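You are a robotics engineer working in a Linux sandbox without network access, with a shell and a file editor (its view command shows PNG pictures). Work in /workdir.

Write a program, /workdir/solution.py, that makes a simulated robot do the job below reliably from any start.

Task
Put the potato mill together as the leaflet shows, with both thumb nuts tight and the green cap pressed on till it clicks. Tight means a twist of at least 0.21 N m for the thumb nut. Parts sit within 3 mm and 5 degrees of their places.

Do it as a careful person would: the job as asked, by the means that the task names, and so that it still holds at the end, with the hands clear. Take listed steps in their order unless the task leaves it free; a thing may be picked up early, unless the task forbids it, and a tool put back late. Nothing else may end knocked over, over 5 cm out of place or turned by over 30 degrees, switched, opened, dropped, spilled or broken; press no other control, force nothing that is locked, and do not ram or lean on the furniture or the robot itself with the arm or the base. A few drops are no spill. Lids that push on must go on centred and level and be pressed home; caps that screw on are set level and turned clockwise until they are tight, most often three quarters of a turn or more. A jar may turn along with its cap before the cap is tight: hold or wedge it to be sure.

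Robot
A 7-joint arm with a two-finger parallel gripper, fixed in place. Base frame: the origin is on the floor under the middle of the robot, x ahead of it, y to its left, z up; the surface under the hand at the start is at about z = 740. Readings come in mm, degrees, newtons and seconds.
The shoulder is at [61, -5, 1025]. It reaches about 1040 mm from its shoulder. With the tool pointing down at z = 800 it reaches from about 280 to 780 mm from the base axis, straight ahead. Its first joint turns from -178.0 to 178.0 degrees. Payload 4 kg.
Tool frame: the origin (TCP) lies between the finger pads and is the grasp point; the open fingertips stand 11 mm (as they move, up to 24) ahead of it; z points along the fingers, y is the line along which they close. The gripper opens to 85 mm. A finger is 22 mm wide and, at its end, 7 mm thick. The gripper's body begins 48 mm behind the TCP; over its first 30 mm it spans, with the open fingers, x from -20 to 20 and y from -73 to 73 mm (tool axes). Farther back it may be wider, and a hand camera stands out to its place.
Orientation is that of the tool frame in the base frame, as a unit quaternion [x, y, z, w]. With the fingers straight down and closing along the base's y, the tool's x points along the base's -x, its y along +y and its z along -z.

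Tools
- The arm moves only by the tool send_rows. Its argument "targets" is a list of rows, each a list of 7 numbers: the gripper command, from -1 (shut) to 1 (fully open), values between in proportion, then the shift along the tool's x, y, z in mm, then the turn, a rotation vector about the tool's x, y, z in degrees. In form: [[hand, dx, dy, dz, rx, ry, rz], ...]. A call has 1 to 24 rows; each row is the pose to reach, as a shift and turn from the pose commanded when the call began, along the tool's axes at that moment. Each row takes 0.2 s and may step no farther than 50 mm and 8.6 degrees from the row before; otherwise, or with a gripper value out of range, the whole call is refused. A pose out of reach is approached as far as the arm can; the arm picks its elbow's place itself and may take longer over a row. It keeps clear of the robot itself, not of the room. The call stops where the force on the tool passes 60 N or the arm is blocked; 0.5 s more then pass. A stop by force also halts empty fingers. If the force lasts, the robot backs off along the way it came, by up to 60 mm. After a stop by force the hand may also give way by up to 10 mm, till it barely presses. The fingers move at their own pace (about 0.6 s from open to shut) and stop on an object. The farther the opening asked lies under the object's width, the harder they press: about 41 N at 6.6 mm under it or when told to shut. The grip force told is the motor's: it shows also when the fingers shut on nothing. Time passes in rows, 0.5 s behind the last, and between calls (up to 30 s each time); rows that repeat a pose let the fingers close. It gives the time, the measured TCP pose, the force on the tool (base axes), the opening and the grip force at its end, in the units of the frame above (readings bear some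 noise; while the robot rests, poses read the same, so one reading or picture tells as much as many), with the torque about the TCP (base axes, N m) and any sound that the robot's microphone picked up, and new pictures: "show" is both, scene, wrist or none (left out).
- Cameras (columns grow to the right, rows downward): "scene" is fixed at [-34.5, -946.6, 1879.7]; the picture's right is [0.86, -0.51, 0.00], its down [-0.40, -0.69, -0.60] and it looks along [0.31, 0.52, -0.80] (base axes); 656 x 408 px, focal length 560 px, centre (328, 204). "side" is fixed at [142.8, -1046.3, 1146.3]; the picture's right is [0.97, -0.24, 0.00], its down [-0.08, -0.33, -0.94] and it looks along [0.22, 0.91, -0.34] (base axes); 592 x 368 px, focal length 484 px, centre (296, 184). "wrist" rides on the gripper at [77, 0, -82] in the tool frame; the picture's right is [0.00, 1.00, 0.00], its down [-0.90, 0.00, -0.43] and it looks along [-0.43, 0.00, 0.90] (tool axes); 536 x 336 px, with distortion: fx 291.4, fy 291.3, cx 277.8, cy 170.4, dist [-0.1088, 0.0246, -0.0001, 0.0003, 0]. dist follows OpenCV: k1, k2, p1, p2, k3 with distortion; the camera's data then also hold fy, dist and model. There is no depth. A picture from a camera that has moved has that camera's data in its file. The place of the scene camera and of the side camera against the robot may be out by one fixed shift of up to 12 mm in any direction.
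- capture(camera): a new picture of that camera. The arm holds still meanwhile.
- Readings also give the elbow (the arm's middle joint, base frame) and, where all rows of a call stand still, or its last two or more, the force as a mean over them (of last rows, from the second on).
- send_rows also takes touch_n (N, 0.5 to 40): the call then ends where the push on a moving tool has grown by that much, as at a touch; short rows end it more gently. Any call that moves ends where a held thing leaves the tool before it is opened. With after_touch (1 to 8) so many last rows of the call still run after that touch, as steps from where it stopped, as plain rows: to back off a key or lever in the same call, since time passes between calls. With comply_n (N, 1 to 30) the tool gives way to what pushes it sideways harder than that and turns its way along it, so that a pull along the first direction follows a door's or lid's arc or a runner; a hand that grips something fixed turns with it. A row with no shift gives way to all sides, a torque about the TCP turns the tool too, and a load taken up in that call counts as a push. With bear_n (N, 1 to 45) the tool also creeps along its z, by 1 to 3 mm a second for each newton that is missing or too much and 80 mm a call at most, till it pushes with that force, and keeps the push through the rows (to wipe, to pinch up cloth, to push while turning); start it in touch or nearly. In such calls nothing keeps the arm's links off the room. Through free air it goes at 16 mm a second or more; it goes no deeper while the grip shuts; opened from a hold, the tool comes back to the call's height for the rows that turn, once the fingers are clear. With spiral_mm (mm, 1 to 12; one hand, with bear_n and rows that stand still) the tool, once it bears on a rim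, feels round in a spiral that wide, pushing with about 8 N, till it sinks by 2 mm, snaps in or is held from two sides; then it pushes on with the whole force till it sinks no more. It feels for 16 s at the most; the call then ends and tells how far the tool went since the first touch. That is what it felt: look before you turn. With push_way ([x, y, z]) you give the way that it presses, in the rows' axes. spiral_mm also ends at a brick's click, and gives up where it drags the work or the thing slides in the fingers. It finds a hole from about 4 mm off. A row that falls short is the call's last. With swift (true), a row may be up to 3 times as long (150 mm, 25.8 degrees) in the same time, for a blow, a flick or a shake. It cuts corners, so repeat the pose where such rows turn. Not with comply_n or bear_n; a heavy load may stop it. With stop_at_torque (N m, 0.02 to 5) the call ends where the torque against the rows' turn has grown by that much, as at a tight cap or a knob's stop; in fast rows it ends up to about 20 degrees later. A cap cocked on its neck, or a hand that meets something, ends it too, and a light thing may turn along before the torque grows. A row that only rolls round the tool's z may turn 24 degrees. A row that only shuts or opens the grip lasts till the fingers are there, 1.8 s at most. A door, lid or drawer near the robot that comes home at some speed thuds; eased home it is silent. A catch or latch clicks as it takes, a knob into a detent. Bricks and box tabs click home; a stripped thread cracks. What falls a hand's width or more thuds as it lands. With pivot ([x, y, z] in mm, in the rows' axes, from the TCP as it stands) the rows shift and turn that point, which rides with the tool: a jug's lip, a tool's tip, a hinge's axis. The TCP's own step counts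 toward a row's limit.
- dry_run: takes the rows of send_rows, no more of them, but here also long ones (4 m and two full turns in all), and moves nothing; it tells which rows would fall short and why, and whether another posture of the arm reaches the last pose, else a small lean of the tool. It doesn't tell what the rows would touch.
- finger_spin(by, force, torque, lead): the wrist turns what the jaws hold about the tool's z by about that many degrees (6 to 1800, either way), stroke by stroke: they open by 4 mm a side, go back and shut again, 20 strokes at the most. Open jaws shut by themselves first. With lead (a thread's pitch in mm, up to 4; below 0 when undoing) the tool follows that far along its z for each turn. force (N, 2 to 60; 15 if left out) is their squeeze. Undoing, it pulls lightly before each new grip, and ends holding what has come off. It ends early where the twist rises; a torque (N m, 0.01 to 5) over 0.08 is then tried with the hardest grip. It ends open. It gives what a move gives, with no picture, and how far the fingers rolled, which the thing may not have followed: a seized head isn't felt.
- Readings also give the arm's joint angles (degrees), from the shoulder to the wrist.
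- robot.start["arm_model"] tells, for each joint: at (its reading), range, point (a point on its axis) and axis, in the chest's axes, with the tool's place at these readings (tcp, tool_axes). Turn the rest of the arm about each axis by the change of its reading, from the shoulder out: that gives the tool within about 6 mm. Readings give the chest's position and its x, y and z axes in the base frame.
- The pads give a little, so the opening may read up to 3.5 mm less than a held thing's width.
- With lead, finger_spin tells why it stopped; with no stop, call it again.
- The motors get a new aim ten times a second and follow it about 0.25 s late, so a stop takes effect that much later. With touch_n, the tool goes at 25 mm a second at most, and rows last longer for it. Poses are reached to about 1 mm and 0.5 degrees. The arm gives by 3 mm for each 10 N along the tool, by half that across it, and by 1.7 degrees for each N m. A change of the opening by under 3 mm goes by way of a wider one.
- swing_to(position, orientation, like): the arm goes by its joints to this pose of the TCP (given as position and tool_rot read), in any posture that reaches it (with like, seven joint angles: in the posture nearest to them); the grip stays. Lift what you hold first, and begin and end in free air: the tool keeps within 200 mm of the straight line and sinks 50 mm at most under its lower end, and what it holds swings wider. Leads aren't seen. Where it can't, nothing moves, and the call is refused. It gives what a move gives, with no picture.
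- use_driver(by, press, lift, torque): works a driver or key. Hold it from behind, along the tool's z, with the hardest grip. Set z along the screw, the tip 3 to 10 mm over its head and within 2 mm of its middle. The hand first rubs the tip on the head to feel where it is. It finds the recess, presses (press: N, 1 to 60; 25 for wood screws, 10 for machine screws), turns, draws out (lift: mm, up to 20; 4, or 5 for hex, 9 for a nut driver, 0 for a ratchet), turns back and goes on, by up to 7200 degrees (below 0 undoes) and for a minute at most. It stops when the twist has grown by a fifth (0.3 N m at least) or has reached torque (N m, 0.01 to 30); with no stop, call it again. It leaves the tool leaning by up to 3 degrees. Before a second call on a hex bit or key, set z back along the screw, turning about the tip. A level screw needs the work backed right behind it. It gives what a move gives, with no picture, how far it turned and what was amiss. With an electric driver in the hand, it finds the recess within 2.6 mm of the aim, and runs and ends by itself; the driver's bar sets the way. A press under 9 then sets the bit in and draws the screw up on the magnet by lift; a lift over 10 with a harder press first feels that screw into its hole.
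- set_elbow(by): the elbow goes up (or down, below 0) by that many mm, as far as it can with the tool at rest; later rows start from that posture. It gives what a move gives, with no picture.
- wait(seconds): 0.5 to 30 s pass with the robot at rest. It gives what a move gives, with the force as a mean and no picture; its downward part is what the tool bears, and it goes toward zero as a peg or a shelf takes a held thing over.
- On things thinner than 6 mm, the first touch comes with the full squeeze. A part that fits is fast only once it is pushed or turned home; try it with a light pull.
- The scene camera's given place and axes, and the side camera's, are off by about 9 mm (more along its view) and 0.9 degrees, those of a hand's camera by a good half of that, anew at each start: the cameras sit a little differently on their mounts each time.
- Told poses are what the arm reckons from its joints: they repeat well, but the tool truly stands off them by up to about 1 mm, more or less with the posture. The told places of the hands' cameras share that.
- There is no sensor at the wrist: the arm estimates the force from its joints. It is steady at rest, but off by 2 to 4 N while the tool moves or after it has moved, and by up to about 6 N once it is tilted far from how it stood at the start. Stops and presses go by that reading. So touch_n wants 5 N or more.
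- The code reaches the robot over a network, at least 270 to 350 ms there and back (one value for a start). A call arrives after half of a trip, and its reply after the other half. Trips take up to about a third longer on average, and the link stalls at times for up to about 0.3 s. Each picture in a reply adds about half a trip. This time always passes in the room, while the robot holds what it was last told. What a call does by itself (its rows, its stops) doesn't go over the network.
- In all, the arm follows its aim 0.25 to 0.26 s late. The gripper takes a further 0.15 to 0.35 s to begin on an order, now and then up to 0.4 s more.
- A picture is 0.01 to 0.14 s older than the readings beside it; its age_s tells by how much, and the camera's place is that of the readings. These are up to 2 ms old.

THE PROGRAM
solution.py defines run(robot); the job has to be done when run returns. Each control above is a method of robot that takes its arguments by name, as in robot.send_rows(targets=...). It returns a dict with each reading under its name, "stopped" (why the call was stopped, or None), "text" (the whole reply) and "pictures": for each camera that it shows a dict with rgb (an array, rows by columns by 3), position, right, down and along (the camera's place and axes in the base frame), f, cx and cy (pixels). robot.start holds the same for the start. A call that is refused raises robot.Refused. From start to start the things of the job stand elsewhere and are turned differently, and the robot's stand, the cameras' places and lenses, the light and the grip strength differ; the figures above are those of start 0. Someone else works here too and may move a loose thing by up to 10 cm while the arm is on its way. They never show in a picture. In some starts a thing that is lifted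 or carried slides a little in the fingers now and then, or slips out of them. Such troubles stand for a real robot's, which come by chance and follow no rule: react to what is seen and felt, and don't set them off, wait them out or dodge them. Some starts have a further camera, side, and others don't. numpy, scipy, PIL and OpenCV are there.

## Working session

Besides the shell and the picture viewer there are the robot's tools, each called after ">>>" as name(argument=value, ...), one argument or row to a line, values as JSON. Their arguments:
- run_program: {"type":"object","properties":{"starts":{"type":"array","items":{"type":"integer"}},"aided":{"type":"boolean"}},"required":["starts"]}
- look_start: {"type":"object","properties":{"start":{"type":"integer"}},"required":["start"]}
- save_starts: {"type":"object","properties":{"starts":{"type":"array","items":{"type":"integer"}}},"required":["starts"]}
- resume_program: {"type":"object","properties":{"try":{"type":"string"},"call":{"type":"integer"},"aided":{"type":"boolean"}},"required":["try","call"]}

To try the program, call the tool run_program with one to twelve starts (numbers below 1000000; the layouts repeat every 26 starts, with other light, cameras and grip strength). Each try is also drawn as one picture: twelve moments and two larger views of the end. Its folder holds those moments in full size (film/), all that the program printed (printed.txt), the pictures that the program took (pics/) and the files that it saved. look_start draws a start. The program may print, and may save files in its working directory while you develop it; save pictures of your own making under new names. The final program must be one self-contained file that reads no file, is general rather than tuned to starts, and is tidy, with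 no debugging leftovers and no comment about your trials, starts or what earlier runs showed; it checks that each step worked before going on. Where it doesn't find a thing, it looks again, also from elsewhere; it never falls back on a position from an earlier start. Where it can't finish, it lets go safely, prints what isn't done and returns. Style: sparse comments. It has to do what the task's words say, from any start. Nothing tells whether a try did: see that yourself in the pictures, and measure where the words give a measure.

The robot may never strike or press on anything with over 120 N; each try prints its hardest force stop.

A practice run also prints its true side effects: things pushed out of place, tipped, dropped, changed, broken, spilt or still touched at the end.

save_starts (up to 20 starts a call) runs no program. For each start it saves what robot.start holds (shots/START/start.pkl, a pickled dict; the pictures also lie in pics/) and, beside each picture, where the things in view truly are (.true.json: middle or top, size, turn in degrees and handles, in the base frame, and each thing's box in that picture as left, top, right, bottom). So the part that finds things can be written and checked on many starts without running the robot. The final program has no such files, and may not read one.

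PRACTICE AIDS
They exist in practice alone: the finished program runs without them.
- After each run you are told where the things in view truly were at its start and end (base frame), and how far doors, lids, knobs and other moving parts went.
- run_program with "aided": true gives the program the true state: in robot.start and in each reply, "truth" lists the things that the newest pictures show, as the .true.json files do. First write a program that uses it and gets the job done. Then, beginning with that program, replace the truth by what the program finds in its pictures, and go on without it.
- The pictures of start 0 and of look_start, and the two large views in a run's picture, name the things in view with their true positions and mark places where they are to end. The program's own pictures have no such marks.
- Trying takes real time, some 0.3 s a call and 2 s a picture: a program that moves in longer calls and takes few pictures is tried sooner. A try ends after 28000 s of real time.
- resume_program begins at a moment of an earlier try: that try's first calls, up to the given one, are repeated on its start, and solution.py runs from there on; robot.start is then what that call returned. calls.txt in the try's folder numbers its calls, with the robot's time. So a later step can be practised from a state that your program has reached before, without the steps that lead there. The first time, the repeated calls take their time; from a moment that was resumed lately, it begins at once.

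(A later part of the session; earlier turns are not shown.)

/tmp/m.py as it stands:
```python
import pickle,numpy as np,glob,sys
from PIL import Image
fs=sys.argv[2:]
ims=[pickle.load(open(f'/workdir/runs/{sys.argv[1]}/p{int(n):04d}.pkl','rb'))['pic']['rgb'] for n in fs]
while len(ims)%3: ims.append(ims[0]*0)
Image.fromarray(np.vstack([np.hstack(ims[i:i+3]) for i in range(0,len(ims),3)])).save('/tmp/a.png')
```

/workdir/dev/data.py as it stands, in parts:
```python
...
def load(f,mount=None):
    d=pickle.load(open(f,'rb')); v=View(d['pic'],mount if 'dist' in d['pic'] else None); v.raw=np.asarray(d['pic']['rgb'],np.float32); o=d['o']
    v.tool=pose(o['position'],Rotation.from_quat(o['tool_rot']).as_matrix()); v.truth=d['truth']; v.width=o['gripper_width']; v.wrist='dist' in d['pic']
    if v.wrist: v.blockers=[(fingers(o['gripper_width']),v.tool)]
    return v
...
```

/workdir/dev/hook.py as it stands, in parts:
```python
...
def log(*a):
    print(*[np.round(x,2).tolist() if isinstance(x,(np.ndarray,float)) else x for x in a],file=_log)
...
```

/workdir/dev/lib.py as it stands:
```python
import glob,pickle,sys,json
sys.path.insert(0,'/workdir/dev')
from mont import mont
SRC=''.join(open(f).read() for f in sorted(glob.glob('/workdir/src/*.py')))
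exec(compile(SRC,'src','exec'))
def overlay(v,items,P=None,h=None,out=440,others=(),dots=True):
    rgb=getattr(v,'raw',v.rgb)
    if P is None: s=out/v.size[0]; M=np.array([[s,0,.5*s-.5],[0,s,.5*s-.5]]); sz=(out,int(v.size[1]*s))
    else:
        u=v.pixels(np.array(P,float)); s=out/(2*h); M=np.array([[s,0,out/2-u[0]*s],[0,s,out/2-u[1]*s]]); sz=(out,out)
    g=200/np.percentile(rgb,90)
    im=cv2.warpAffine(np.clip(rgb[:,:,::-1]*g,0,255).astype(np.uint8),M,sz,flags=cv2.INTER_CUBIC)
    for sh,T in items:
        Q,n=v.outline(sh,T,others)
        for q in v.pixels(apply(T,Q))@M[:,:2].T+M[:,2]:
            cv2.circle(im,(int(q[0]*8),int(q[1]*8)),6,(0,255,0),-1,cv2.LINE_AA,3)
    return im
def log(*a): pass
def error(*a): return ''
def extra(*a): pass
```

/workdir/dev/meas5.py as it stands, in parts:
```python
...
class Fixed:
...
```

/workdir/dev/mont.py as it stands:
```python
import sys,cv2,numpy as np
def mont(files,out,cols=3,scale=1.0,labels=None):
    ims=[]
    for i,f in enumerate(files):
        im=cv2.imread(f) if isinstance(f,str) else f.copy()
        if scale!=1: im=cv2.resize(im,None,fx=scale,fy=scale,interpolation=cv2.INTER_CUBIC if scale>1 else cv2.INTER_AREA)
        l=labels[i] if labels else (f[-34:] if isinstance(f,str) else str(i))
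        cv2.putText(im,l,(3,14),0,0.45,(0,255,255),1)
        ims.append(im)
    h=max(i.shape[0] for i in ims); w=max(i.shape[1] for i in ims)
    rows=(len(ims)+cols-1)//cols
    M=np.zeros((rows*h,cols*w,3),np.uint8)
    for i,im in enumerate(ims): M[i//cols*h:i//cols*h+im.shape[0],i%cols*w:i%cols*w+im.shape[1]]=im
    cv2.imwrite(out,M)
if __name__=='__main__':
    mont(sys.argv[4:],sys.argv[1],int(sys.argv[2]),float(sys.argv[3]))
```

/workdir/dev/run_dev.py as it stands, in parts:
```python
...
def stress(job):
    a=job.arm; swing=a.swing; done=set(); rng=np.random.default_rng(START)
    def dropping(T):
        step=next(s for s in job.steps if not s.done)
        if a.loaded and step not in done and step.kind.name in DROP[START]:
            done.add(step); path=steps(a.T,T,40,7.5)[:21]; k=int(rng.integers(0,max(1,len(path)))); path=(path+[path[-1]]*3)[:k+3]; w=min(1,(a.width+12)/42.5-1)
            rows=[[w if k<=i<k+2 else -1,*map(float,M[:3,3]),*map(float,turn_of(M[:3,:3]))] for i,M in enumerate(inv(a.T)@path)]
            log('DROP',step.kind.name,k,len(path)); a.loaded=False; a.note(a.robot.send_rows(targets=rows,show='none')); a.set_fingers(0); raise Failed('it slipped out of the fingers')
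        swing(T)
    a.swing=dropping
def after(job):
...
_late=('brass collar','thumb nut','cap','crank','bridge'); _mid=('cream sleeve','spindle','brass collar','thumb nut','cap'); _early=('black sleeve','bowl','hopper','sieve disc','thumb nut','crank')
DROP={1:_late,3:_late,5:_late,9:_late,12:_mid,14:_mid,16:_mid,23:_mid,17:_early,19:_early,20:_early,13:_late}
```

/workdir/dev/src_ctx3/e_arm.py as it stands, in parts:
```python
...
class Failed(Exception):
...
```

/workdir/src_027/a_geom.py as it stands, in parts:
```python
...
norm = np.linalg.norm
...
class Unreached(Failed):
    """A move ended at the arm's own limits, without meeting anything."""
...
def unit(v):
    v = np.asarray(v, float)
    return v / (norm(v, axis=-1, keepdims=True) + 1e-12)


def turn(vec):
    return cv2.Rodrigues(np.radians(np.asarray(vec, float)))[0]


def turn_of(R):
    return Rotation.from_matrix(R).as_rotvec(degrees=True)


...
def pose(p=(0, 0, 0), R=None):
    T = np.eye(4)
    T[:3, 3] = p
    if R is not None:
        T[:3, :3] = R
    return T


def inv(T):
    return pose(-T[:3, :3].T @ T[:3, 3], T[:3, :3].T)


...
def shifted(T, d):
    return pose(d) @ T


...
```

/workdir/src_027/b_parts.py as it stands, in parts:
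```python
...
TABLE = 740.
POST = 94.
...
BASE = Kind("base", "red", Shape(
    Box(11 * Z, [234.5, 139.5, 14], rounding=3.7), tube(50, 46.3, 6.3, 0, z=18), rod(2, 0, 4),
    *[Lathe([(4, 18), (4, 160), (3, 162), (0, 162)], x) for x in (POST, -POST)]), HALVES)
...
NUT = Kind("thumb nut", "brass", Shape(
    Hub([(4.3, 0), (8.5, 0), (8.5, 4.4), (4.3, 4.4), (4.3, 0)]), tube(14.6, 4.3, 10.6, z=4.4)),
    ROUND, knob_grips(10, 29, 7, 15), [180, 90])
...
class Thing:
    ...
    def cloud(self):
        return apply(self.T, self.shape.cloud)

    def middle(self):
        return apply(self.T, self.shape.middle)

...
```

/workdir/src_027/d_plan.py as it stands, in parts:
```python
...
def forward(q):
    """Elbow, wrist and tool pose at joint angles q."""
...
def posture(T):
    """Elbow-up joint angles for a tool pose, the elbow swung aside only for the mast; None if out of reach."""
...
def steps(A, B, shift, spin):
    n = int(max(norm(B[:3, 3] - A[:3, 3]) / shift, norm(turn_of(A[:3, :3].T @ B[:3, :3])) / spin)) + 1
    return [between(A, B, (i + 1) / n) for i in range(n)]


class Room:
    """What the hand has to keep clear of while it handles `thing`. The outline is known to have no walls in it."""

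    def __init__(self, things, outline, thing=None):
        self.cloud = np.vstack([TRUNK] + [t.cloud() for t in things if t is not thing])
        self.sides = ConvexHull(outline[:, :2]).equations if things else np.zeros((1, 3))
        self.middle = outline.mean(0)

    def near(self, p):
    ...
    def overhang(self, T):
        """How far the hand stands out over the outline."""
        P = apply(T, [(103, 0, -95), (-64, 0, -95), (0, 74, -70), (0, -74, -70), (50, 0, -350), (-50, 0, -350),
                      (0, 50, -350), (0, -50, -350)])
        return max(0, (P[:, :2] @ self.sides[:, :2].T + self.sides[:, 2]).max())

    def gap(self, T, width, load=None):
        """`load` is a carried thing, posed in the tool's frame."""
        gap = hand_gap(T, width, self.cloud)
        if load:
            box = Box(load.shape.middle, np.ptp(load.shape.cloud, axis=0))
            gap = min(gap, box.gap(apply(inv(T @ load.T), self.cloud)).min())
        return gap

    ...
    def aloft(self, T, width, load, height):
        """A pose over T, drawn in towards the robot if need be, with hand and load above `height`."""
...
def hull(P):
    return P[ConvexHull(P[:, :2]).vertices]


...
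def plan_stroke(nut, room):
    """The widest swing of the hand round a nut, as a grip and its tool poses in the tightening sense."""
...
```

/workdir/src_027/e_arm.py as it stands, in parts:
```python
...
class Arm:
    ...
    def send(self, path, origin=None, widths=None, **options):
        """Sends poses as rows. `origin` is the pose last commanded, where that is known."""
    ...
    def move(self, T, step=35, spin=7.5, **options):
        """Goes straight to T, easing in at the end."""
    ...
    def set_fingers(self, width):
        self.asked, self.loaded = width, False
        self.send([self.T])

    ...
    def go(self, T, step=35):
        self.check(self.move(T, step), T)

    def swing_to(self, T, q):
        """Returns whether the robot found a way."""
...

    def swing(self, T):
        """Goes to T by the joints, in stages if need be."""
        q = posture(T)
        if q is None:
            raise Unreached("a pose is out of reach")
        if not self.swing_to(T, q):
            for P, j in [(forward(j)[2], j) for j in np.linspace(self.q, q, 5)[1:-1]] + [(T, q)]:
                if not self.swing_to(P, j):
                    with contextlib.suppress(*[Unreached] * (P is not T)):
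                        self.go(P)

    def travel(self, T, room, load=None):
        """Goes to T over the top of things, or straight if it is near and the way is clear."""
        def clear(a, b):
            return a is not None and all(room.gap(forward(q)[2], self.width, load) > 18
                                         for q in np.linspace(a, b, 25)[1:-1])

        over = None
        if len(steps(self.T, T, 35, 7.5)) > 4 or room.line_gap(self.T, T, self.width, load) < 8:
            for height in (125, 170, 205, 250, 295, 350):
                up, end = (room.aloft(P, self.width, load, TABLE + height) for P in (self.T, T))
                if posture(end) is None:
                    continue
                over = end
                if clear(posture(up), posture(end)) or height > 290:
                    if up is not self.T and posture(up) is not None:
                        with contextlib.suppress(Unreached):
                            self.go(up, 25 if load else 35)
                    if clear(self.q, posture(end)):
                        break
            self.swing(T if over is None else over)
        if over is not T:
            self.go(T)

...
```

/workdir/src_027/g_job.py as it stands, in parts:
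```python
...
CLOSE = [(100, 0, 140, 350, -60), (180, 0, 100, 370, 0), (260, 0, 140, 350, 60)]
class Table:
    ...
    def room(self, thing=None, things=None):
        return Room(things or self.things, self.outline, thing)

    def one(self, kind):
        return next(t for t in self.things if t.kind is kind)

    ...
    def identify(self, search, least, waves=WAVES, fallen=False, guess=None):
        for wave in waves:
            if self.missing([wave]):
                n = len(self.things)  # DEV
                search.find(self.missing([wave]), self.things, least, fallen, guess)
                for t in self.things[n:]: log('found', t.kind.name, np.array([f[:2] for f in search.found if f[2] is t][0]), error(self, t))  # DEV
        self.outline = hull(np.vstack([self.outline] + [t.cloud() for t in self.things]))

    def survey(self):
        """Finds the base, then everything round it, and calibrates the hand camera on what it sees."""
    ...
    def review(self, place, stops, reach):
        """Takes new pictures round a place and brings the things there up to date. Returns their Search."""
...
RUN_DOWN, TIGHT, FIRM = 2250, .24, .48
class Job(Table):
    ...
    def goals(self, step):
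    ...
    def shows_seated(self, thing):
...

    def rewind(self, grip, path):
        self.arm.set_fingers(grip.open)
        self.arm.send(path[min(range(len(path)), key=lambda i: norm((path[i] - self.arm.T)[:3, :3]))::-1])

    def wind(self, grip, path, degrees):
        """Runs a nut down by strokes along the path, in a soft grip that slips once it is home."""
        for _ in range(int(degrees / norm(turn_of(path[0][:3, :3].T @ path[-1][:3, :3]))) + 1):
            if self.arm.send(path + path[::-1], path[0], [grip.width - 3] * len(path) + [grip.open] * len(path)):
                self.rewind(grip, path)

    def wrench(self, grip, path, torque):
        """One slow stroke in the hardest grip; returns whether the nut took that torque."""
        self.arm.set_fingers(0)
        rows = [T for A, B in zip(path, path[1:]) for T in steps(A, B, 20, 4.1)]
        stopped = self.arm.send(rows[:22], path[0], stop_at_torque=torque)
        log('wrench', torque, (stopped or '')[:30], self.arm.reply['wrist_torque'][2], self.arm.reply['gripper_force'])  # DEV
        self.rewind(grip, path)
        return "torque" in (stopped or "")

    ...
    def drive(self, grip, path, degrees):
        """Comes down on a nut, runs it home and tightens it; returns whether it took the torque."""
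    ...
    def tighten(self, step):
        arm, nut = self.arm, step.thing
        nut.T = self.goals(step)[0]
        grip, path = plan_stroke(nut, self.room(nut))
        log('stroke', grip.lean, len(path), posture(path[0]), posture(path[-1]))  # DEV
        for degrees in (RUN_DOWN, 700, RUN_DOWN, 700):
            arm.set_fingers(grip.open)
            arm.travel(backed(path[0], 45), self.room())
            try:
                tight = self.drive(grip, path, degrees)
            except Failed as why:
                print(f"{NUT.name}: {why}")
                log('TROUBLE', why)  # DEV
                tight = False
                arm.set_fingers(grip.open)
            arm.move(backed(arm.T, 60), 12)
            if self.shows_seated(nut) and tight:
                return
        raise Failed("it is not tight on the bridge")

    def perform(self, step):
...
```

```bash
cd /workdir; g(){ awk -v a=$2 -v b=$3 '/^  #/{n=substr($1,2)+0; if(n>=a&&n<=b) print}' runs/027_start$1/log.txt | sed -E "s/\{[^}]*\}//" | cut -c1-190; echo; }; g 54 156 166; g 55 7 16; g 55 69 79; g 60 505 514; g 62 9 18; g 62 73 80; g 62 123 136; g 62 192 199
```

```text
  #156 send_rows  t 367.4 p [367.7, 263.3, 800.3] F [1, -1, -3] w 11.8 q [117, 65, 58, 132, 51, 3, -147]  
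  #157 send_rows  t 372.3 p [367.2, 263.9, 1016.3] F [0, -4, -3] w 11.8 q [137, 38, 89, 124, 17, 32, -82]  
  #158 swing_to REFUSED it found no way there; nothing moved
  #159 swing_to REFUSED it found no way there; nothing moved
  #160 send_rows  t 375.3 p [371.1, 249.8, 993.2] F [0, -2, -3] w 11.8 q [120, 39, 73, 113, 15, 50, -49]  
  #161 swing_to  t 377.7 p [362.1, 250.7, 980.0] F [-1, -2, -4] w 11.8 q [97, 35, 43, 99, 22, 72, -26]  
  #162 swing_to  t 380.2 p [350.7, 253.6, 996.6] F [-1, -3, -5] w 11.8 q [79, 36, 24, 86, 21, 91, 4]  
  #163 swing_to  t 382.7 p [344.8, 247.2, 1050.4] F [-1, -2, -3] w 11.8 q [58, 36, -1, 72, 24, 111, 32]  
  #164 send_rows  t 385.1 p [381.9, 278.6, 834.4] F [1, -3, -1] w 11.8 q [57, 57, -1, 73, 24, 90, 24]  
  #165 capture wrist
  #166 send_rows  t 389.0 p [381.4, 279.9, 807.7] F [1, -2, -4] w 11.8 q [57, 59, -1, 74, 24, 87, 23]  

  #7 swing_to  t 20.1 p [18.7, 615.8, 1076.0] F [1, -1, -1] w 0.0 q [95, 34, -7, 57, 15, 78, -85]  
  #8 capture wrist
  #9 swing_to REFUSED it found no way there; nothing moved
  #10 swing_to  t 22.3 p [20.2, 577.1, 1077.5] F [1, 0, 0] w 0.0 q [95, 30, -8, 62, 14, 79, -84]  
  #11 swing_to  t 23.6 p [22.3, 534.8, 1078.5] F [1, 0, -1] w 0.0 q [93, 26, -11, 68, 14, 80, -85]  
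  #12 swing_to  t 24.9 p [24.1, 491.6, 1078.8] F [1, 0, 0] w 0.0 q [93, 23, -11, 73, 14, 82, -84]  
  #13 swing_to REFUSED it found no way there; nothing moved
  #14 send_rows  t 26.7 p [27.3, 448.5, 1078.2] F [0, 0, 0] w 0.0 q [88, 20, -18, 78, 15, 84, -86]  
  #15 capture wrist
  #16 swing_to  t 29.1 p [189.1, 461.4, 1066.1] F [1, -1, 0] w 0.0 q [88, 30, 0, 68, 23, 93, -98]  

  #69 send_rows  t 161.7 p [250.0, 461.4, 926.8] F [0, -1, -3] w 20.1 q [66, 32, -3, 86, 2, 62, 0]  
  #70 send_rows  t 163.2 p [250.0, 461.8, 976.7] F [0, -1, -2] w 20.1 q [66, 29, -3, 81, 2, 70, 0]  
  #71 swing_to REFUSED it found no way there; nothing moved
  #72 swing_to  t 164.8 p [173.4, 462.0, 977.2] F [2, -1, -2] w 20.1 q [71, 27, -6, 85, 1, 69, 6]  
  #73 swing_to  t 166.1 p [101.1, 448.4, 977.9] F [1, -1, 0] w 20.1 q [77, 24, -8, 89, 0, 68, 11]  
  #74 swing_to  t 167.6 p [34.0, 423.6, 977.1] F [1, 0, -1] w 20.1 q [82, 21, -10, 94, -2, 67, 17]  
  #75 swing_to REFUSED it found no way there; nothing moved
  #76 send_rows  t 169.5 p [-24.4, 390.0, 975.7] F [1, 0, 0] w 20.1 q [86, 19, -15, 98, -2, 66, 21]  
  #77 send_rows  t 171.3 p [-25.1, 390.9, 857.9] F [0, -2, 0] w 20.1 q [86, 30, -15, 108, 1, 46, 21]  
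  #78 capture wrist
  #79 send_rows  t 174.4 p [-29.1, 387.1, 825.9] F [0, -1, 0] w 20.1 q [88, 33, -14, 110, 2, 40, 19]  

  #505 capture wrist
  #506 send_rows  t 1273.6 p [180.2, 544.1, 979.3] F [0, -1, -1] w 33.5 q [77, 37, -1, 67, 0, 76, -76]  
  #507 swing_to REFUSED it found no way there; nothing moved
  #508 swing_to  t 1275.9 p [127.8, 518.4, 973.0] F [0, 0, 0] w 33.5 q [80, 32, -4, 76, 2, 72, -57]  
  #509 swing_to  t 1278.0 p [78.8, 483.9, 963.4] F [0, 1, 0] w 33.5 q [83, 28, -6, 86, 3, 67, -37]  
  #510 swing_to  t 1280.1 p [37.2, 442.6, 953.1] F [1, 0, -1] w 33.5 q [86, 24, -10, 95, 4, 62, -18]  
  #511 swing_to REFUSED it found no way there; nothing moved
  #512 send_rows  t 1282.2 p [2.3, 395.1, 940.9] F [1, 1, -1] w 33.5 q [85, 20, -17, 104, 7, 57, 0]  
  #513 send_rows  t 1284.0 p [3.0, 394.1, 827.5] F [0, 1, 1] w 33.5 q [87, 31, -15, 113, 12, 38, -5]  
  #514 capture wrist

  #9 swing_to  t 22.7 p [-34.2, 357.6, 1078.2] F [0, -1, 0] w 0.0 q [67, 23, -66, 87, 27, 92, -118]  
  #10 capture wrist
  #11 swing_to REFUSED it found no way there; nothing moved
  #12 swing_to  t 25.3 p [2.3, 378.7, 1061.4] F [0, 0, 0] w 0.0 q [74, 22, -51, 86, 27, 91, -114]  
  #13 swing_to  t 26.9 p [43.1, 382.7, 1056.2] F [-1, -1, 1] w 0.0 q [79, 20, -37, 87, 26, 89, -109]  
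  #14 swing_to  t 28.5 p [85.5, 382.2, 1058.1] F [1, 0, 0] w 0.0 q [84, 18, -24, 88, 25, 88, -106]  
  #15 swing_to REFUSED it found no way there; nothing moved
  #16 send_rows  t 30.3 p [127.3, 374.7, 1067.2] F [-1, 0, 0] w 0.0 q [82, 17, -22, 89, 28, 89, -106]  
  #17 capture wrist
  #18 swing_to  t 37.0 p [282.3, 255.4, 1074.3] F [-1, 0, 1] w 0.0 q [61, -9, 0, 113, 16, 59, -5]  

  #73 send_rows  t 188.6 p [-31.0, 507.1, 802.4] F [-1, 1, -3] w 18.5 q [80, 61, 0, 69, -36, 81, -39]  
  #74 send_rows  t 190.5 p [-31.3, 507.2, 893.2] F [-2, 2, -4] w 18.5 q [79, 53, 0, 68, -35, 88, -45]  
  #75 swing_to REFUSED it found no way there; nothing moved
  #76 swing_to  t 194.0 p [-4.5, 510.8, 937.9] F [-2, 1, -1] w 18.5 q [71, 42, -3, 83, -42, 76, -5]  
  #77 swing_to  t 197.0 p [29.2, 502.7, 971.5] F [-2, 1, -1] w 18.5 q [65, 31, -4, 97, -50, 65, 34]  
  #78 swing_to  t 200.2 p [73.3, 475.7, 991.1] F [0, 1, 0] w 18.5 q [61, 20, 0, 112, -60, 54, 76]  
  #79 swing_to  t 203.3 p [118.2, 424.9, 992.4] F [0, 0, 1] w 18.5 q [54, 9, -2, 127, -67, 43, 116]  
  #80 capture wrist

  #123 send_rows  t 297.5 p [-114.8, 582.1, 1050.8] F [-1, 0, -3] w 3.5 q [93, 26, -18, 78, 6, 53, 96]  
  #124 send_rows  t 299.1 p [-115.1, 581.7, 1093.2] F [1, 1, -4] w 3.5 q [93, 25, -19, 72, 6, 60, 96]  
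  #125 swing_to REFUSED it found no way there; nothing moved
  #126 swing_to REFUSED it found no way there; nothing moved
  #127 send_rows  t 301.5 p [-46.8, 559.0, 1089.6] F [-2, -1, -1] w 3.5 q [93, 21, -14, 77, 9, 61, 81]  
  #128 swing_to REFUSED it found no way there; nothing moved
  #129 send_rows  t 303.5 p [19.8, 523.4, 1091.6] F [-2, 1, -2] w 3.5 q [86, 16, -18, 84, 16, 62, 64]  
  #130 swing_to REFUSED it found no way there; nothing moved
  #131 send_rows  t 305.5 p [81.8, 482.6, 1092.5] F [-1, -2, -2] w 3.5 q [78, 12, -22, 90, 22, 63, 47]  
  #132 swing_to REFUSED it found no way there; nothing moved
  #133 send_rows  t 307.7 p [140.1, 433.4, 1094.6] F [-2, -1, -3] w 3.5 q [71, 7, -23, 96, 24, 64, 32]  
  #134 send_rows  t 309.5 p [139.8, 434.2, 981.6] F [0, -1, 0] w 3.5 q [73, 13, -22, 111, 34, 46, 18]  
  #135 capture wrist
  #136 send_rows  t 313.4 p [143.3, 433.3, 972.1] F [2, 0, -1] w 3.5 q [72, 13, -22, 114, 36, 42, 20]  

  #192 send_rows  t 456.2 p [-61.6, 511.7, 803.5] F [0, 0, -1] w 12.0 q [92, 45, -13, 134, -5, -44, 10]  
  #193 send_rows  t 458.3 p [-61.7, 511.9, 892.6] F [0, -2, 0] w 12.0 q [90, 28, -15, 132, -7, -26, 10]  
  #194 swing_to REFUSED it found no way there; nothing moved
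  #195 swing_to  t 461.5 p [-36.2, 546.4, 827.6] F [-1, -1, 0] w 12.0 q [88, 36, -10, 111, -19, 6, -1]  
  #196 swing_to  t 464.1 p [-42.5, 556.1, 813.3] F [-1, 0, -1] w 12.0 q [85, 44, -8, 91, -22, 38, -20]  
  #197 swing_to  t 466.8 p [-56.4, 554.1, 849.8] F [-2, 0, -3] w 12.0 q [82, 53, -6, 70, -29, 71, -35]  
  #198 swing_to  t 469.4 p [-47.8, 532.9, 921.5] F [-3, 2, -4] w 12.0 q [80, 61, -3, 50, -37, 102, -49]  
  #199 send_rows  t 471.1 p [-47.4, 532.8, 831.2] F [-2, 1, -2] w 12.0 q [81, 68, -1, 53, -37, 96, -43]  
```

```bash
cd /workdir; g(){ awk -v a=$2 -v b=$3 '/^  #/{n=substr($1,2)+0} {if(n>=a&&n<=b) print}' runs/027_start$1/log.txt | cut -c1-230; echo; }; g 63 87 99;  g 63 115 124; grep -h -A1 -E "^pick (hopper|bowl)" <(grep -hv '^  #' runs/02[457]_start*/log.txt) | grep '^width' | sort | uniq -c | sort -k4,4 -k3,3n | awk '{printf "%s×%s/%s ",$1,$3,$4}'; python /tmp/m.py 027_start63 91 118 101
```

```text
  #87 send_rows {'n': 1, 'to': [-0.5, 0.0, 0.0, 0.0, 0.0, 0.0, 0.0]} t 208.2 p [472.3, -146.4, 880.2] F [1, 0, 0] w 19.8 q [-17, 31, 2, 98, 2, 56, -56]  
  #88 send_rows {'n': 2, 'to': [-0.5, -0.1, 1.5, -16.1, 0.0, 0.0, 0.0]} t 209.6 p [472.7, -146.2, 896.8] F [0, 0, 1] w 19.8 q [-17, 30, 2, 96, 2, 58, -56]  
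  #89 swing_to {} t 216.5 p [564.5, 48.6, 896.0] F [0, -1, -1] w 19.8 q [-3, 49, -1, 64, -13, 87, 58]  
  #90 send_rows {'n': 3, 'to': [-0.5, -0.1, 17.7, 39.0, -0.0, 0.2, 0.1]} t 217.9 p [564.4, 47.6, 852.9] F [0, 0, 0] w 19.8 q [-4, 52, -1, 67, -12, 82, 59]  
  #91 capture wrist
pick hopper lean 0.0 cost 3.74 support 0.8 moved 0.42 
  #92 send_rows {'touch_n': 14, 'n': 8, 'to': [-0.5, 0.2, 0.7, 32.3, -0.1, 0.2, 0.0]} t 221.0 p [555.1, 56.0, 823.6] F [0, 0, 0] w 19.8 q [-3, 52, -2, 72, -13, 76, 59]  
  #93 send_rows {'touch_n': 9, 'n': 9, 'to': [-0.5, -1.1, 0.1, 28.4, 0.0, -0.5, -0.2]} t 223.7 p [545.8, 62.1, 798.0] F [0, 0, 0] w 19.8 q [-3, 54, -2, 74, -13, 72, 60]  
  #94 send_rows {'n': 1, 'to': [-1.0, 0.0, 0.0, 0.0, 0.0, 0.0, 0.0]} t 225.2 p [545.8, 62.1, 798.0] F [0, -1, -1] w 0.0 q [-3, 54, -2, 74, -13, 72, 60]  
width 0.0 3
  #95 send_rows {'n': 1, 'to': [-0.5, 0.0, 0.0, 0.0, 0.0, 0.0, 0.0]} t 226.8 p [545.8, 62.1, 798.0] F [0, 0, 0] w 19.8 q [-3, 54, -2, 74, -13, 72, 60]  
  #96 send_rows {'n': 4, 'to': [-0.5, 0.0, -0.0, -20.0, 0.0, 0.0, 0.0]} t 228.5 p [552.4, 57.0, 816.2] F [-1, 0, -2] w 19.8 q [-3, 53, -2, 72, -13, 75, 59]  
  #97 send_rows {'n': 4, 'to': [-0.5, 0.1, -0.2, -40.0, 0.0, 0.0, 0.0]} t 230.2 p [565.1, 47.0, 852.8] F [0, 0, -2] w 19.8 q [-4, 52, -2, 67, -12, 82, 59]  
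TROUBLE the grip missed it
  #98 send_rows {'n': 1, 'to': [-1.0, 0.0, 0.0, 0.0, 0.0, 0.0, 0.0]} t 231.9 p [564.9, 47.3, 852.5] F [0, 0, -1] w 0.0 q [-4, 52, -2, 67, -12, 82, 59]  
  #99 send_rows {'n': 3, 'to': [-1.0, -0.2, -17.6, -39.3, 0.0, 0.0, 0.0]} t 233.6 p [564.2, 47.7, 896.5] F [0, -1, -1] w 0.0 q [-4, 49, -2, 65, -12, 87, 57]  

  #115 send_rows {'n': 1, 'to': [-0.5, 0.0, 0.0, 0.0, 0.0, 0.0, 0.0]} t 275.1 p [467.8, 165.5, 1104.4] F [-2, 2, -1] w 19.8 q [26, 0, 2, 102, 4, 53, -10]  
  #116 swing_to {} t 279.3 p [573.5, 117.9, 895.4] F [-1, 0, 1] w 19.8 q [4, 50, 1, 62, -16, 87, 52]  
  #117 send_rows {'n': 3, 'to': [-0.5, 0.3, 17.2, 39.1, 0.2, 0.1, -0.1]} t 280.7 p [573.4, 118.3, 853.2] F [0, 1, 0] w 19.8 q [4, 53, 0, 64, -16, 82, 53]  
  #118 capture wrist
pick hopper lean 0.0 cost 4.13 support 0.81 moved 0.23 
  #119 send_rows {'touch_n': 14, 'n': 8, 'to': [-0.5, -0.1, 1.5, 32.0, -0.2, 0.0, -0.1]} t 284.1 p [564.1, 125.5, 823.1] F [-1, 0, 0] w 19.8 q [4, 54, 0, 68, -16, 77, 54]  
  #120 send_rows {'touch_n': 9, 'n': 8, 'to': [-0.5, -0.1, 0.0, 27.8, -0.2, -0.1, -0.1]} t 286.5 p [555.5, 132.4, 797.6] F [0, 0, 0] w 19.8 q [5, 55, -1, 72, -16, 72, 54]  
  #121 send_rows {'n': 1, 'to': [-1.0, 0.0, 0.0, 0.0, 0.0, 0.0, 0.0]} t 288.0 p [555.4, 133.1, 798.4] F [0, 2, 1] w 3.8 q [5, 55, -1, 71, -16, 72, 54]  
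width 3.8 3
  #122 send_rows {'n': 5, 'to': [-1.0, -0.1, -14.1, -32.0, 0.0, 0.0, 0.0]} t 291.0 p [556.1, 132.5, 833.5] F [-1, 0, -3] w 3.8 q [5, 52, -1, 70, -16, 76, 53]  
  #123 send_rows {'n': 8, 'to': [-1.0, 0.1, -68.3, -156.0, 0.0, 0.0, 0.0]} t 293.8 p [555.8, 131.3, 1003.5] F [-1, 0, -4] w 3.8 q [5, 43, 0, 56, -16, 99, 47]  
  #124 swing_to {} t 296.9 p [471.2, -198.4, 1003.7] F [0, 0, -2] w 3.8 q [-27, 40, -1, 60, -1, 103, 87]  

2×0.0/3 1×3.5/3 1×3.7/3 5×3.8/3 2×3.9/3 14×4.0/3 4×4.1/3 2×4.3/3 2×4.4/3 9×4.8/3 1×5.1/3 6×5.2/3 4×5.3/3 2×5.5/3 5×5.6/3 6×5.9/3 8×6.0/3 4×6.1/3 1×6.3/3 1×6.4/3 
```

View /tmp/a.png

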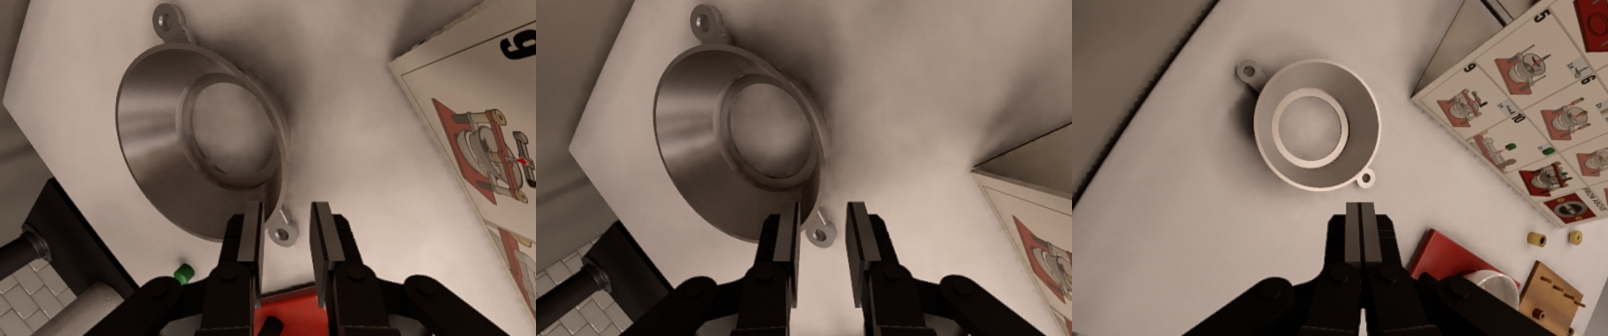

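```bash
cd /workdir; cat dev/sub.py; grep -n "def holds" -A22 src/f_find.py; python - <<'E'
import re
def sub(f,a,b):
    s=open(f).read(); assert s.count(a)==1,(f,a,s.count(a)); open(f,'w').write(s.replace(a,b))
g='src/g_job.py'
sub(g,'''    def rewind(self, grip, path):
        self.arm.set_fingers(grip.open)
        self.arm.send(path[min(range(len(path)), key=lambda i: norm((path[i] - self.arm.T)[:3, :3]))::-1])
''','''    def rewind(self, grip, path, origin):
        """Opens the fingers and takes them back along the path from `origin`, the pose last commanded."""
        arm, rows = self.arm, finely(path)
        arm.set_fingers(grip.open)
        arm.send(rows[np.argmin([norm((T - origin)[:3, :3]) for T in rows]):0:-2] + rows[:1], origin)
        if norm((arm.T - path[0])[:3, 3]) > 2.5:
            arm.move(path[0], 3)
''')
sub(g,'''                self.rewind(grip, path)

    def wrench''','''                self.rewind(grip, path, self.arm.T)

    def wrench''')
sub(g,'''        rows = [T for A, B in zip(path, path[1:]) for T in steps(A, B, 20, 4.1)]
        stopped = self.arm.send(rows[:22], path[0], stop_at_torque=torque)
''','''        if self.arm.width < grip.least:
            raise Failed("the grip missed it")
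        rows = finely(path)[1:23]
        stopped = self.arm.send(rows, path[0], stop_at_torque=torque)
''')
sub(g,'''        self.rewind(grip, path)
        return "torque"''','''        self.rewind(grip, path, self.arm.T if stopped else rows[-1])
        return "torque"''')
sub(g,'''        nut.T = self.goals(step)[0]
        grip, path = plan_stroke(nut, self.room(nut))
        log('stroke', grip.lean, len(path), posture(path[0]), posture(path[-1]))  # DEV
        for degrees in (RUN_DOWN, 700, RUN_DOWN, 700):
''','''        for degrees in (RUN_DOWN, 700, RUN_DOWN, 700):
            nut.T = self.goals(step)[0]
            grip, path = plan_stroke(nut, self.room(nut))
            log('stroke', grip.lean, len(path), posture(path[0]), posture(path[-1]))  # DEV
''')
sub(g,'''            if self.shows_seated(nut) and tight:
                return
''','''            if self.shows_seated(nut) and tight:
                return
            self.review(self.one(BASE).middle(), CLOSE, 260)
''')
sub(g,'''        self.outline = hull(np.vstack([self.outline] + [t.cloud() for t in self.things]))

    def survey''','''        if self.surface is None:  # Later finds may have fallen close to a wall.
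            self.outline = hull(np.vstack([self.outline] + [t.cloud() for t in self.things]))

    def survey''')
sub('src/d_plan.py','''class Room:''','''def finely(path):
    return path[:1] + [T for A, B in zip(path, path[1:]) for T in steps(A, B, 20, 4.1)]


class Room:''')
sub('src/e_arm.py','''    def swing(self, T):
        """Goes to T by the joints, in stages if need be."""
        q = posture(T)
        if q is None:
            raise Unreached("a pose is out of reach")
        if not self.swing_to(T, q):
            for P, j in [(forward(j)[2], j) for j in np.linspace(self.q, q, 5)[1:-1]] + [(T, q)]:
                if not self.swing_to(P, j):
                    with contextlib.suppress(*[Unreached] * (P is not T)):
                        self.go(P)
''','''    def swing(self, T, room, load):
        """Goes to T by the joints; if need be in stages that lie no lower and no farther out than the ends."""
        q = posture(T)
        if q is None:
            raise Unreached("a pose is out of reach")
        if self.swing_to(T, q):
            return
        floor, edge = min(self.T[2, 3], T[2, 3]), max(50, room.overhang(self.T), room.overhang(T))
        for j in np.linspace(self.q, q, 5)[1:-1]:
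            P = forward(j)[2]
            inward = max(0, room.overhang(P) - edge) * unit((room.middle - P[:3, 3]) * [1, 1, 0])
            P = shifted(P, inward + max(0, floor - P[2, 3]) * Z)
            if room.gap(P, self.width, load) < 18:
                P = room.aloft(P, self.width, load, TABLE + 250)
            if not self.swing_to(P, j):
                with contextlib.suppress(Unreached):
                    self.go(P)
        if not self.swing_to(T, q):
            self.go(T)
''')
sub('src/e_arm.py','self.swing(T if over is None else over)','self.swing(T if over is None else over, room, load)')
sub('dev/run_dev.py','def dropping(T):','def dropping(T,*r):')
sub('dev/run_dev.py','        swing(T)\n','        swing(T,*r)\n')
E
grep -n "class Grip" -A32 src/b_parts.py; grep -n "^NUT" -A6 src/b_parts.py
```

```text
def sub(p,*pairs):
    s=open(p).read()
    for a,b in pairs:
        assert s.count(a)==1,(p,s.count(a),a)
        s=s.replace(a,b)
    open(p,'w').write(s)
def swap(p,start,end,new):
    s=open(p).read(); a=s.index(start); b=s.index(end,a) if end else len(s); open(p,'w').write(s[:a]+new+s[b:])
205:    def holds(self, thing, things):
206-        """Whether a thing is still about where it was, as far as the views tell. Its pose is made exact."""
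207-        views = self.best_views(thing.middle() + 10 * Z, [t for t in things if t is not thing and not t.placed])
208-        if len(views) < 2:
209-            return True
210-        _, support, fitted = self.settle(Thing(thing.kind, thing.T), views, things=[t for t in things if t is not thing])
211-        if support > .6:
212-            thing.T = fitted.T
213-        return support > .45
214-
215-    def find(self, wanted, things, least, fallen=False, guess=None):
216-        """Adds to `things` those of the wanted kinds that show with at least that much evidence.
217-
218-        A guess from other pictures is more readily believed."""
219-        decks = [t for t in things if t.kind in DECKS and t.upright()
220-                 and norm((t.middle() - self.place)[:2]) < self.reach + t.shape.radius]
221-        seeds = [(kind, self.seeds(kind, things, deck)) for kind in dict.fromkeys(wanted)
222-                 for deck in [None] + [d for d in decks if kind.shape.radius < 70 and d.kind.tint != kind.tint]]
223-        seeds += [(kind, self.seeds(kind, things, rim=RIMS[kind])[:2]) for kind in wanted if kind in RIMS]
224-        views = guess and self.best_views(guess.middle() + 10 * Z, things)
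225-        found = [self.settle(Thing(guess.kind, guess.T), views, things), self.askew(guess, things)] if views else []
226-        hoppers = [t.middle() for t in things if t.kind is HOPPER and t.placed and fallen and not guess]
227-        for rank in range(10):
44:class Grip:
45-    """The tool's pose on a part, with the fingertips `depth` beyond the point `at`."""
46-
47-    def __init__(self, at, width, depth, lean=0, roll=0, yaw=0, cost=0., spare=14):
48-        R = rx(roll) @ ry(lean) @ DOWN
49-        self.T = pose(R=rz(yaw)) @ pose(at - R[:, 2] * (fingertip(width) - depth), R)
50-        self.at, self.width, self.open = rz(yaw) @ at, width, width + spare
51-        self.lean, self.cost = lean, cost + abs(wrap(lean, 180)) / 12
52-        self.least = max(1.5, width - 5)
53-
54-    def narrowed(self):
55-        """The same for tight places, with the fingers opened less and not as deep."""
56-        grip = copy.copy(self)
57-        grip.T, grip.open, grip.cost = self.T @ pose(-1.5 * Z), self.open - 7, self.cost + 7
58-        return grip
59-
60-
61-class Pinch:
62-    """A makeshift grip, in which the part may turn as the fingers shut."""
63-
64-    def __init__(self, T, width, cost):
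65-        self.T, self.at, self.width, self.open, self.least, self.cost = T, T[:3, 3], width, width + 7, 3, cost
66-        self.lean = 0  # DEV
67-
68-
69-def grips_at(at, width, depth, yaws=(0,), leans=LEANS, **more):
70-    """Grips at several leans, each with the fingers' lowest corner `depth` under `at`."""
71-    return [Grip(np.array(at, float), width, (depth - 11 * abs(np.sin(a))) / np.cos(a), np.degrees(a), yaw=yaw, **more)
72-            for a in np.radians(leans) for yaw in yaws]
73-
74-
75-def tipping_grips(height, width, yaws=(0,), leans=(45, -45)):
76-    """Slanted grips that clear the table whether the part stands or lies."""
176:NUT = Kind("thumb nut", "brass", Shape(
177-    Hub([(4.3, 0), (8.5, 0), (8.5, 4.4), (4.3, 4.4), (4.3, 0)]), tube(14.6, 4.3, 10.6, z=4.4)),
178-    ROUND, knob_grips(10, 29, 7, 15), [180, 90])
179-CRANK = Kind("crank", "grey", Shape(
180-    Box(7 * Z, [21.5, 21.5, 14]), Box(14.1 * Z, [9.7, 9.7, .1]), Box(5 * Z, [104, 12, 10]), rod(10.7, 0, 17, -52),
181-    Lathe([(0, 0), (8.8, 0), (8.8, 14), (6.3, 26), (10.9, 39.5), (6, 50), (0, 50)], 52)),
182-    grips=grips_at(7 * Z, 21.5, 5) + grips_at(7 * Z, 21.5, 5, (180,), cost=1.5)
```

```bash
cd /workdir; export OMP_NUM_THREADS=1 OPENBLAS_NUM_THREADS=1; cat dev/state.py | head -30; cat > /tmp/t.py <<'E'
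exec(open('/workdir/dev/lib.py').read())
s=pickle.load(open('runs/027_start63/state0202.pkl','rb'))
K={k.name:k for k in globals().values() if isinstance(k,Kind)}
things=[Thing(K[n],T) for n,T,p in s['things']]
room=Room(things,s['outline'])
class Fake:
    class Refused(Exception): pass
    def __init__(s,q): s.n=0; s.set(forward(q)[2],q); s.start=s.r; s.cmd=s.T.copy()
    def set(s,T,q): s.T=T; s.r={'joint angles':list(q),'gripper_width':29.,'position':T[:3,3],'tool_rot':Rotation.from_matrix(T[:3,:3]).as_quat(),'text':'','stopped':None,'wrist_torque':[0,0,0],'gripper_force':20}
    def swing_to(s,position,orientation,like):
        s.n+=1
        if s.n==1: raise s.Refused()
        T=pose(position,Rotation.from_quat(orientation).as_matrix()); print('swing',np.round(position),posture(T) is not None and np.round(posture(T)),round(room.overhang(T)),room.gap(T,20)); s.set(T,like); s.cmd=T; return s.r
    def send_rows(s,targets,show,**k):
        prev=np.eye(4); assert 1<=len(targets)<=24
        for r in targets:
            M=pose(r[1:4],turn(np.array(r[4:]))); d=inv(prev)@M; t=turn_of(d[:3,:3]); assert norm(t)<8.6 or (norm(t[:2])<.3 and norm(t)<24),t; prev=M
        s.cmd=s.cmd@prev; s.set(shifted(s.cmd,np.random.normal(0,.8,3)),s.r['joint angles']); return s.r
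q0=np.array([1,50,-3,77,-19,94,-25.]); q1=np.array([41,18,1,137,-66,-30,31.])
a=Arm(Fake(q0)); a.swing(forward(q1)[2],room,None)
base=next(t for t in things if t.kind is BASE); nut=Thing(NUT,base.T@pose([POST,0,150]))
for grips in (NUT.grips,NUT.grips[3:]):
    NUT.grips=grips
    grip,path=plan_stroke(nut,Room([base],s['outline'])); print(grip.lean,len(path))
    f=Fake(posture(path[0])); f.cmd=path[0]; f.set(path[0],posture(path[0])); j=Job(f)
    print(j.drive(grip,path,700), np.round((f.cmd-path[0 if grip.lean else max(0,len(path)-6)//2])[:3],2))
E
python /tmp/t.py
```

```text
from lay import *
def load_state(f):
    s=pickle.load(open(f,'rb')); job=Job.__new__(Job); job.steps=leaflet_steps(); K={k.name:k for k in KINDS.values()}; job.things=[]
    for n,T,pl in s['things']:
        job.things.append(Thing(K[n],T)); job.things[-1].placed=pl
    for st,i in zip(job.steps,s['steps']): st.thing=job.things[i]
    outlines(job,s); return job
def last(run): return sorted(glob.glob(f'/workdir/runs/{run}/state*.pkl'))[-1]
def why(thing,room,n=8):
    kind=thing.kind; starts=[thing.T@F@S for F in kind.flips for S in kind.turns]; cl=room.near(thing.T[:3,3]); out=[]
    for g in kind.grips:
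        for S in starts:
            T=S@g.T
            if T[2,2]<-.55 and abs(T[2,1])<.45:
                out.append((round(hand_gap(T,g.open,cl,60),1),round(strain(T),1),standoff(T),posture(shifted(T,35*Z)) is not None,round(float(g.lean)),g.open,round(room.overhang(T)),round(bearing(T[:3,0]))))
    ok=[o for o in out if o[1]<99]; print(len(out),'reachable',len(ok))
    for o in sorted(ok,key=lambda o:-o[0])[:n]: print('  ',*o)
swing [463. 238. 891.] [ 12.  39.  -0.  90. -31.  68. -13.] 0 30.0
swing [487. 293. 891.] [ 22.  30.  -0. 105. -38.  37.  -3.] 49 30.0
swing [497. 268. 891.] [ 31.  24.   0. 121. -14.   4. -23.] 42 30.0
swing [483. 170. 925.] [ 40.  18.  -0. 137. -66. -30.  31.] 0 30.0
0.0 12
False [[ 0.    0.    0.   -0.43]
 [-0.   -0.    0.   -1.81]
 [ 0.    0.    0.   -0.4 ]]
-24.000000000000004 12
False [[-0.    0.   -0.   -0.46]
 [ 0.    0.    0.    0.08]
 [-0.    0.   -0.    1.1 ]]
```

```bash
cd /workdir; export OMP_NUM_THREADS=1 OPENBLAS_NUM_THREADS=1; python - <<'E'
import sys; sys.path.insert(0,'dev')
from sub import sub
sub('src/d_plan.py',('''(0, 50, -350), (0, -50, -350)])''','''(0, 50, -350), (0, -50, -350), (0, 0, 24)])'''))
sub('src/e_arm.py',('max(50, room.overhang(self.T)','max(20, room.overhang(self.T)'))
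sub('dev/run_dev.py',("DROP={1:_late,3:_late,5:_late,9:_late,12:_mid,14:_mid,16:_mid,23:_mid,17:_early,19:_early,20:_early,13:_late}","DROP={3:_late,12:_mid,23:_mid,19:_early,20:_early}"))
E
python /tmp/t.py; ./build.sh dev/hook.py dev/world.py dev/run_dev.py; cp -r src src_028
```

```text
swing [463. 238. 891.] [ 12.  39.  -0.  90. -31.  68. -13.] 0 30.0
swing [478. 266. 891.] [ 19.  28.  -0. 108. -39.  37.   1.] 23 30.0
swing [489. 248. 891.] [ 29.  22.  -0. 124. -42.   3.   6.] 23 30.0
swing [483. 170. 925.] [ 40.  18.  -0. 137. -66. -30.  31.] 0 30.0
0.0 12
False [[ 0.    0.    0.   -1.05]
 [-0.   -0.    0.   -0.19]
 [ 0.    0.    0.    0.71]]
-24.000000000000004 12
False [[-0.    0.   -0.    0.  ]
 [ 0.    0.    0.   -0.38]
 [-0.    0.   -0.    0.6 ]]
2064 solution.py
```

```bash
cd /workdir; python - <<'E'
import pickle,numpy as np
s=pickle.load(open('runs/027_start63/state0202.pkl','rb')); print(np.round(s['outline'][:,:2]).astype(int).tolist())
E
```

```text
[[772, -335], [810, -127], [810, -123], [769, 85], [524, 279], [519, 281], [514, 282], [-55, 203], [-67, 201], [-78, 195], [-86, 185], [-90, 173], [-90, 161], [-86, 149], [251, -582], [253, -586], [256, -590], [259, -594], [263, -597], [267, -600], [271, -603], [276, -605], [281, -606], [286, -607], [291, -608], [296, -608], [301, -607], [458, -573], [541, -515]]
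```

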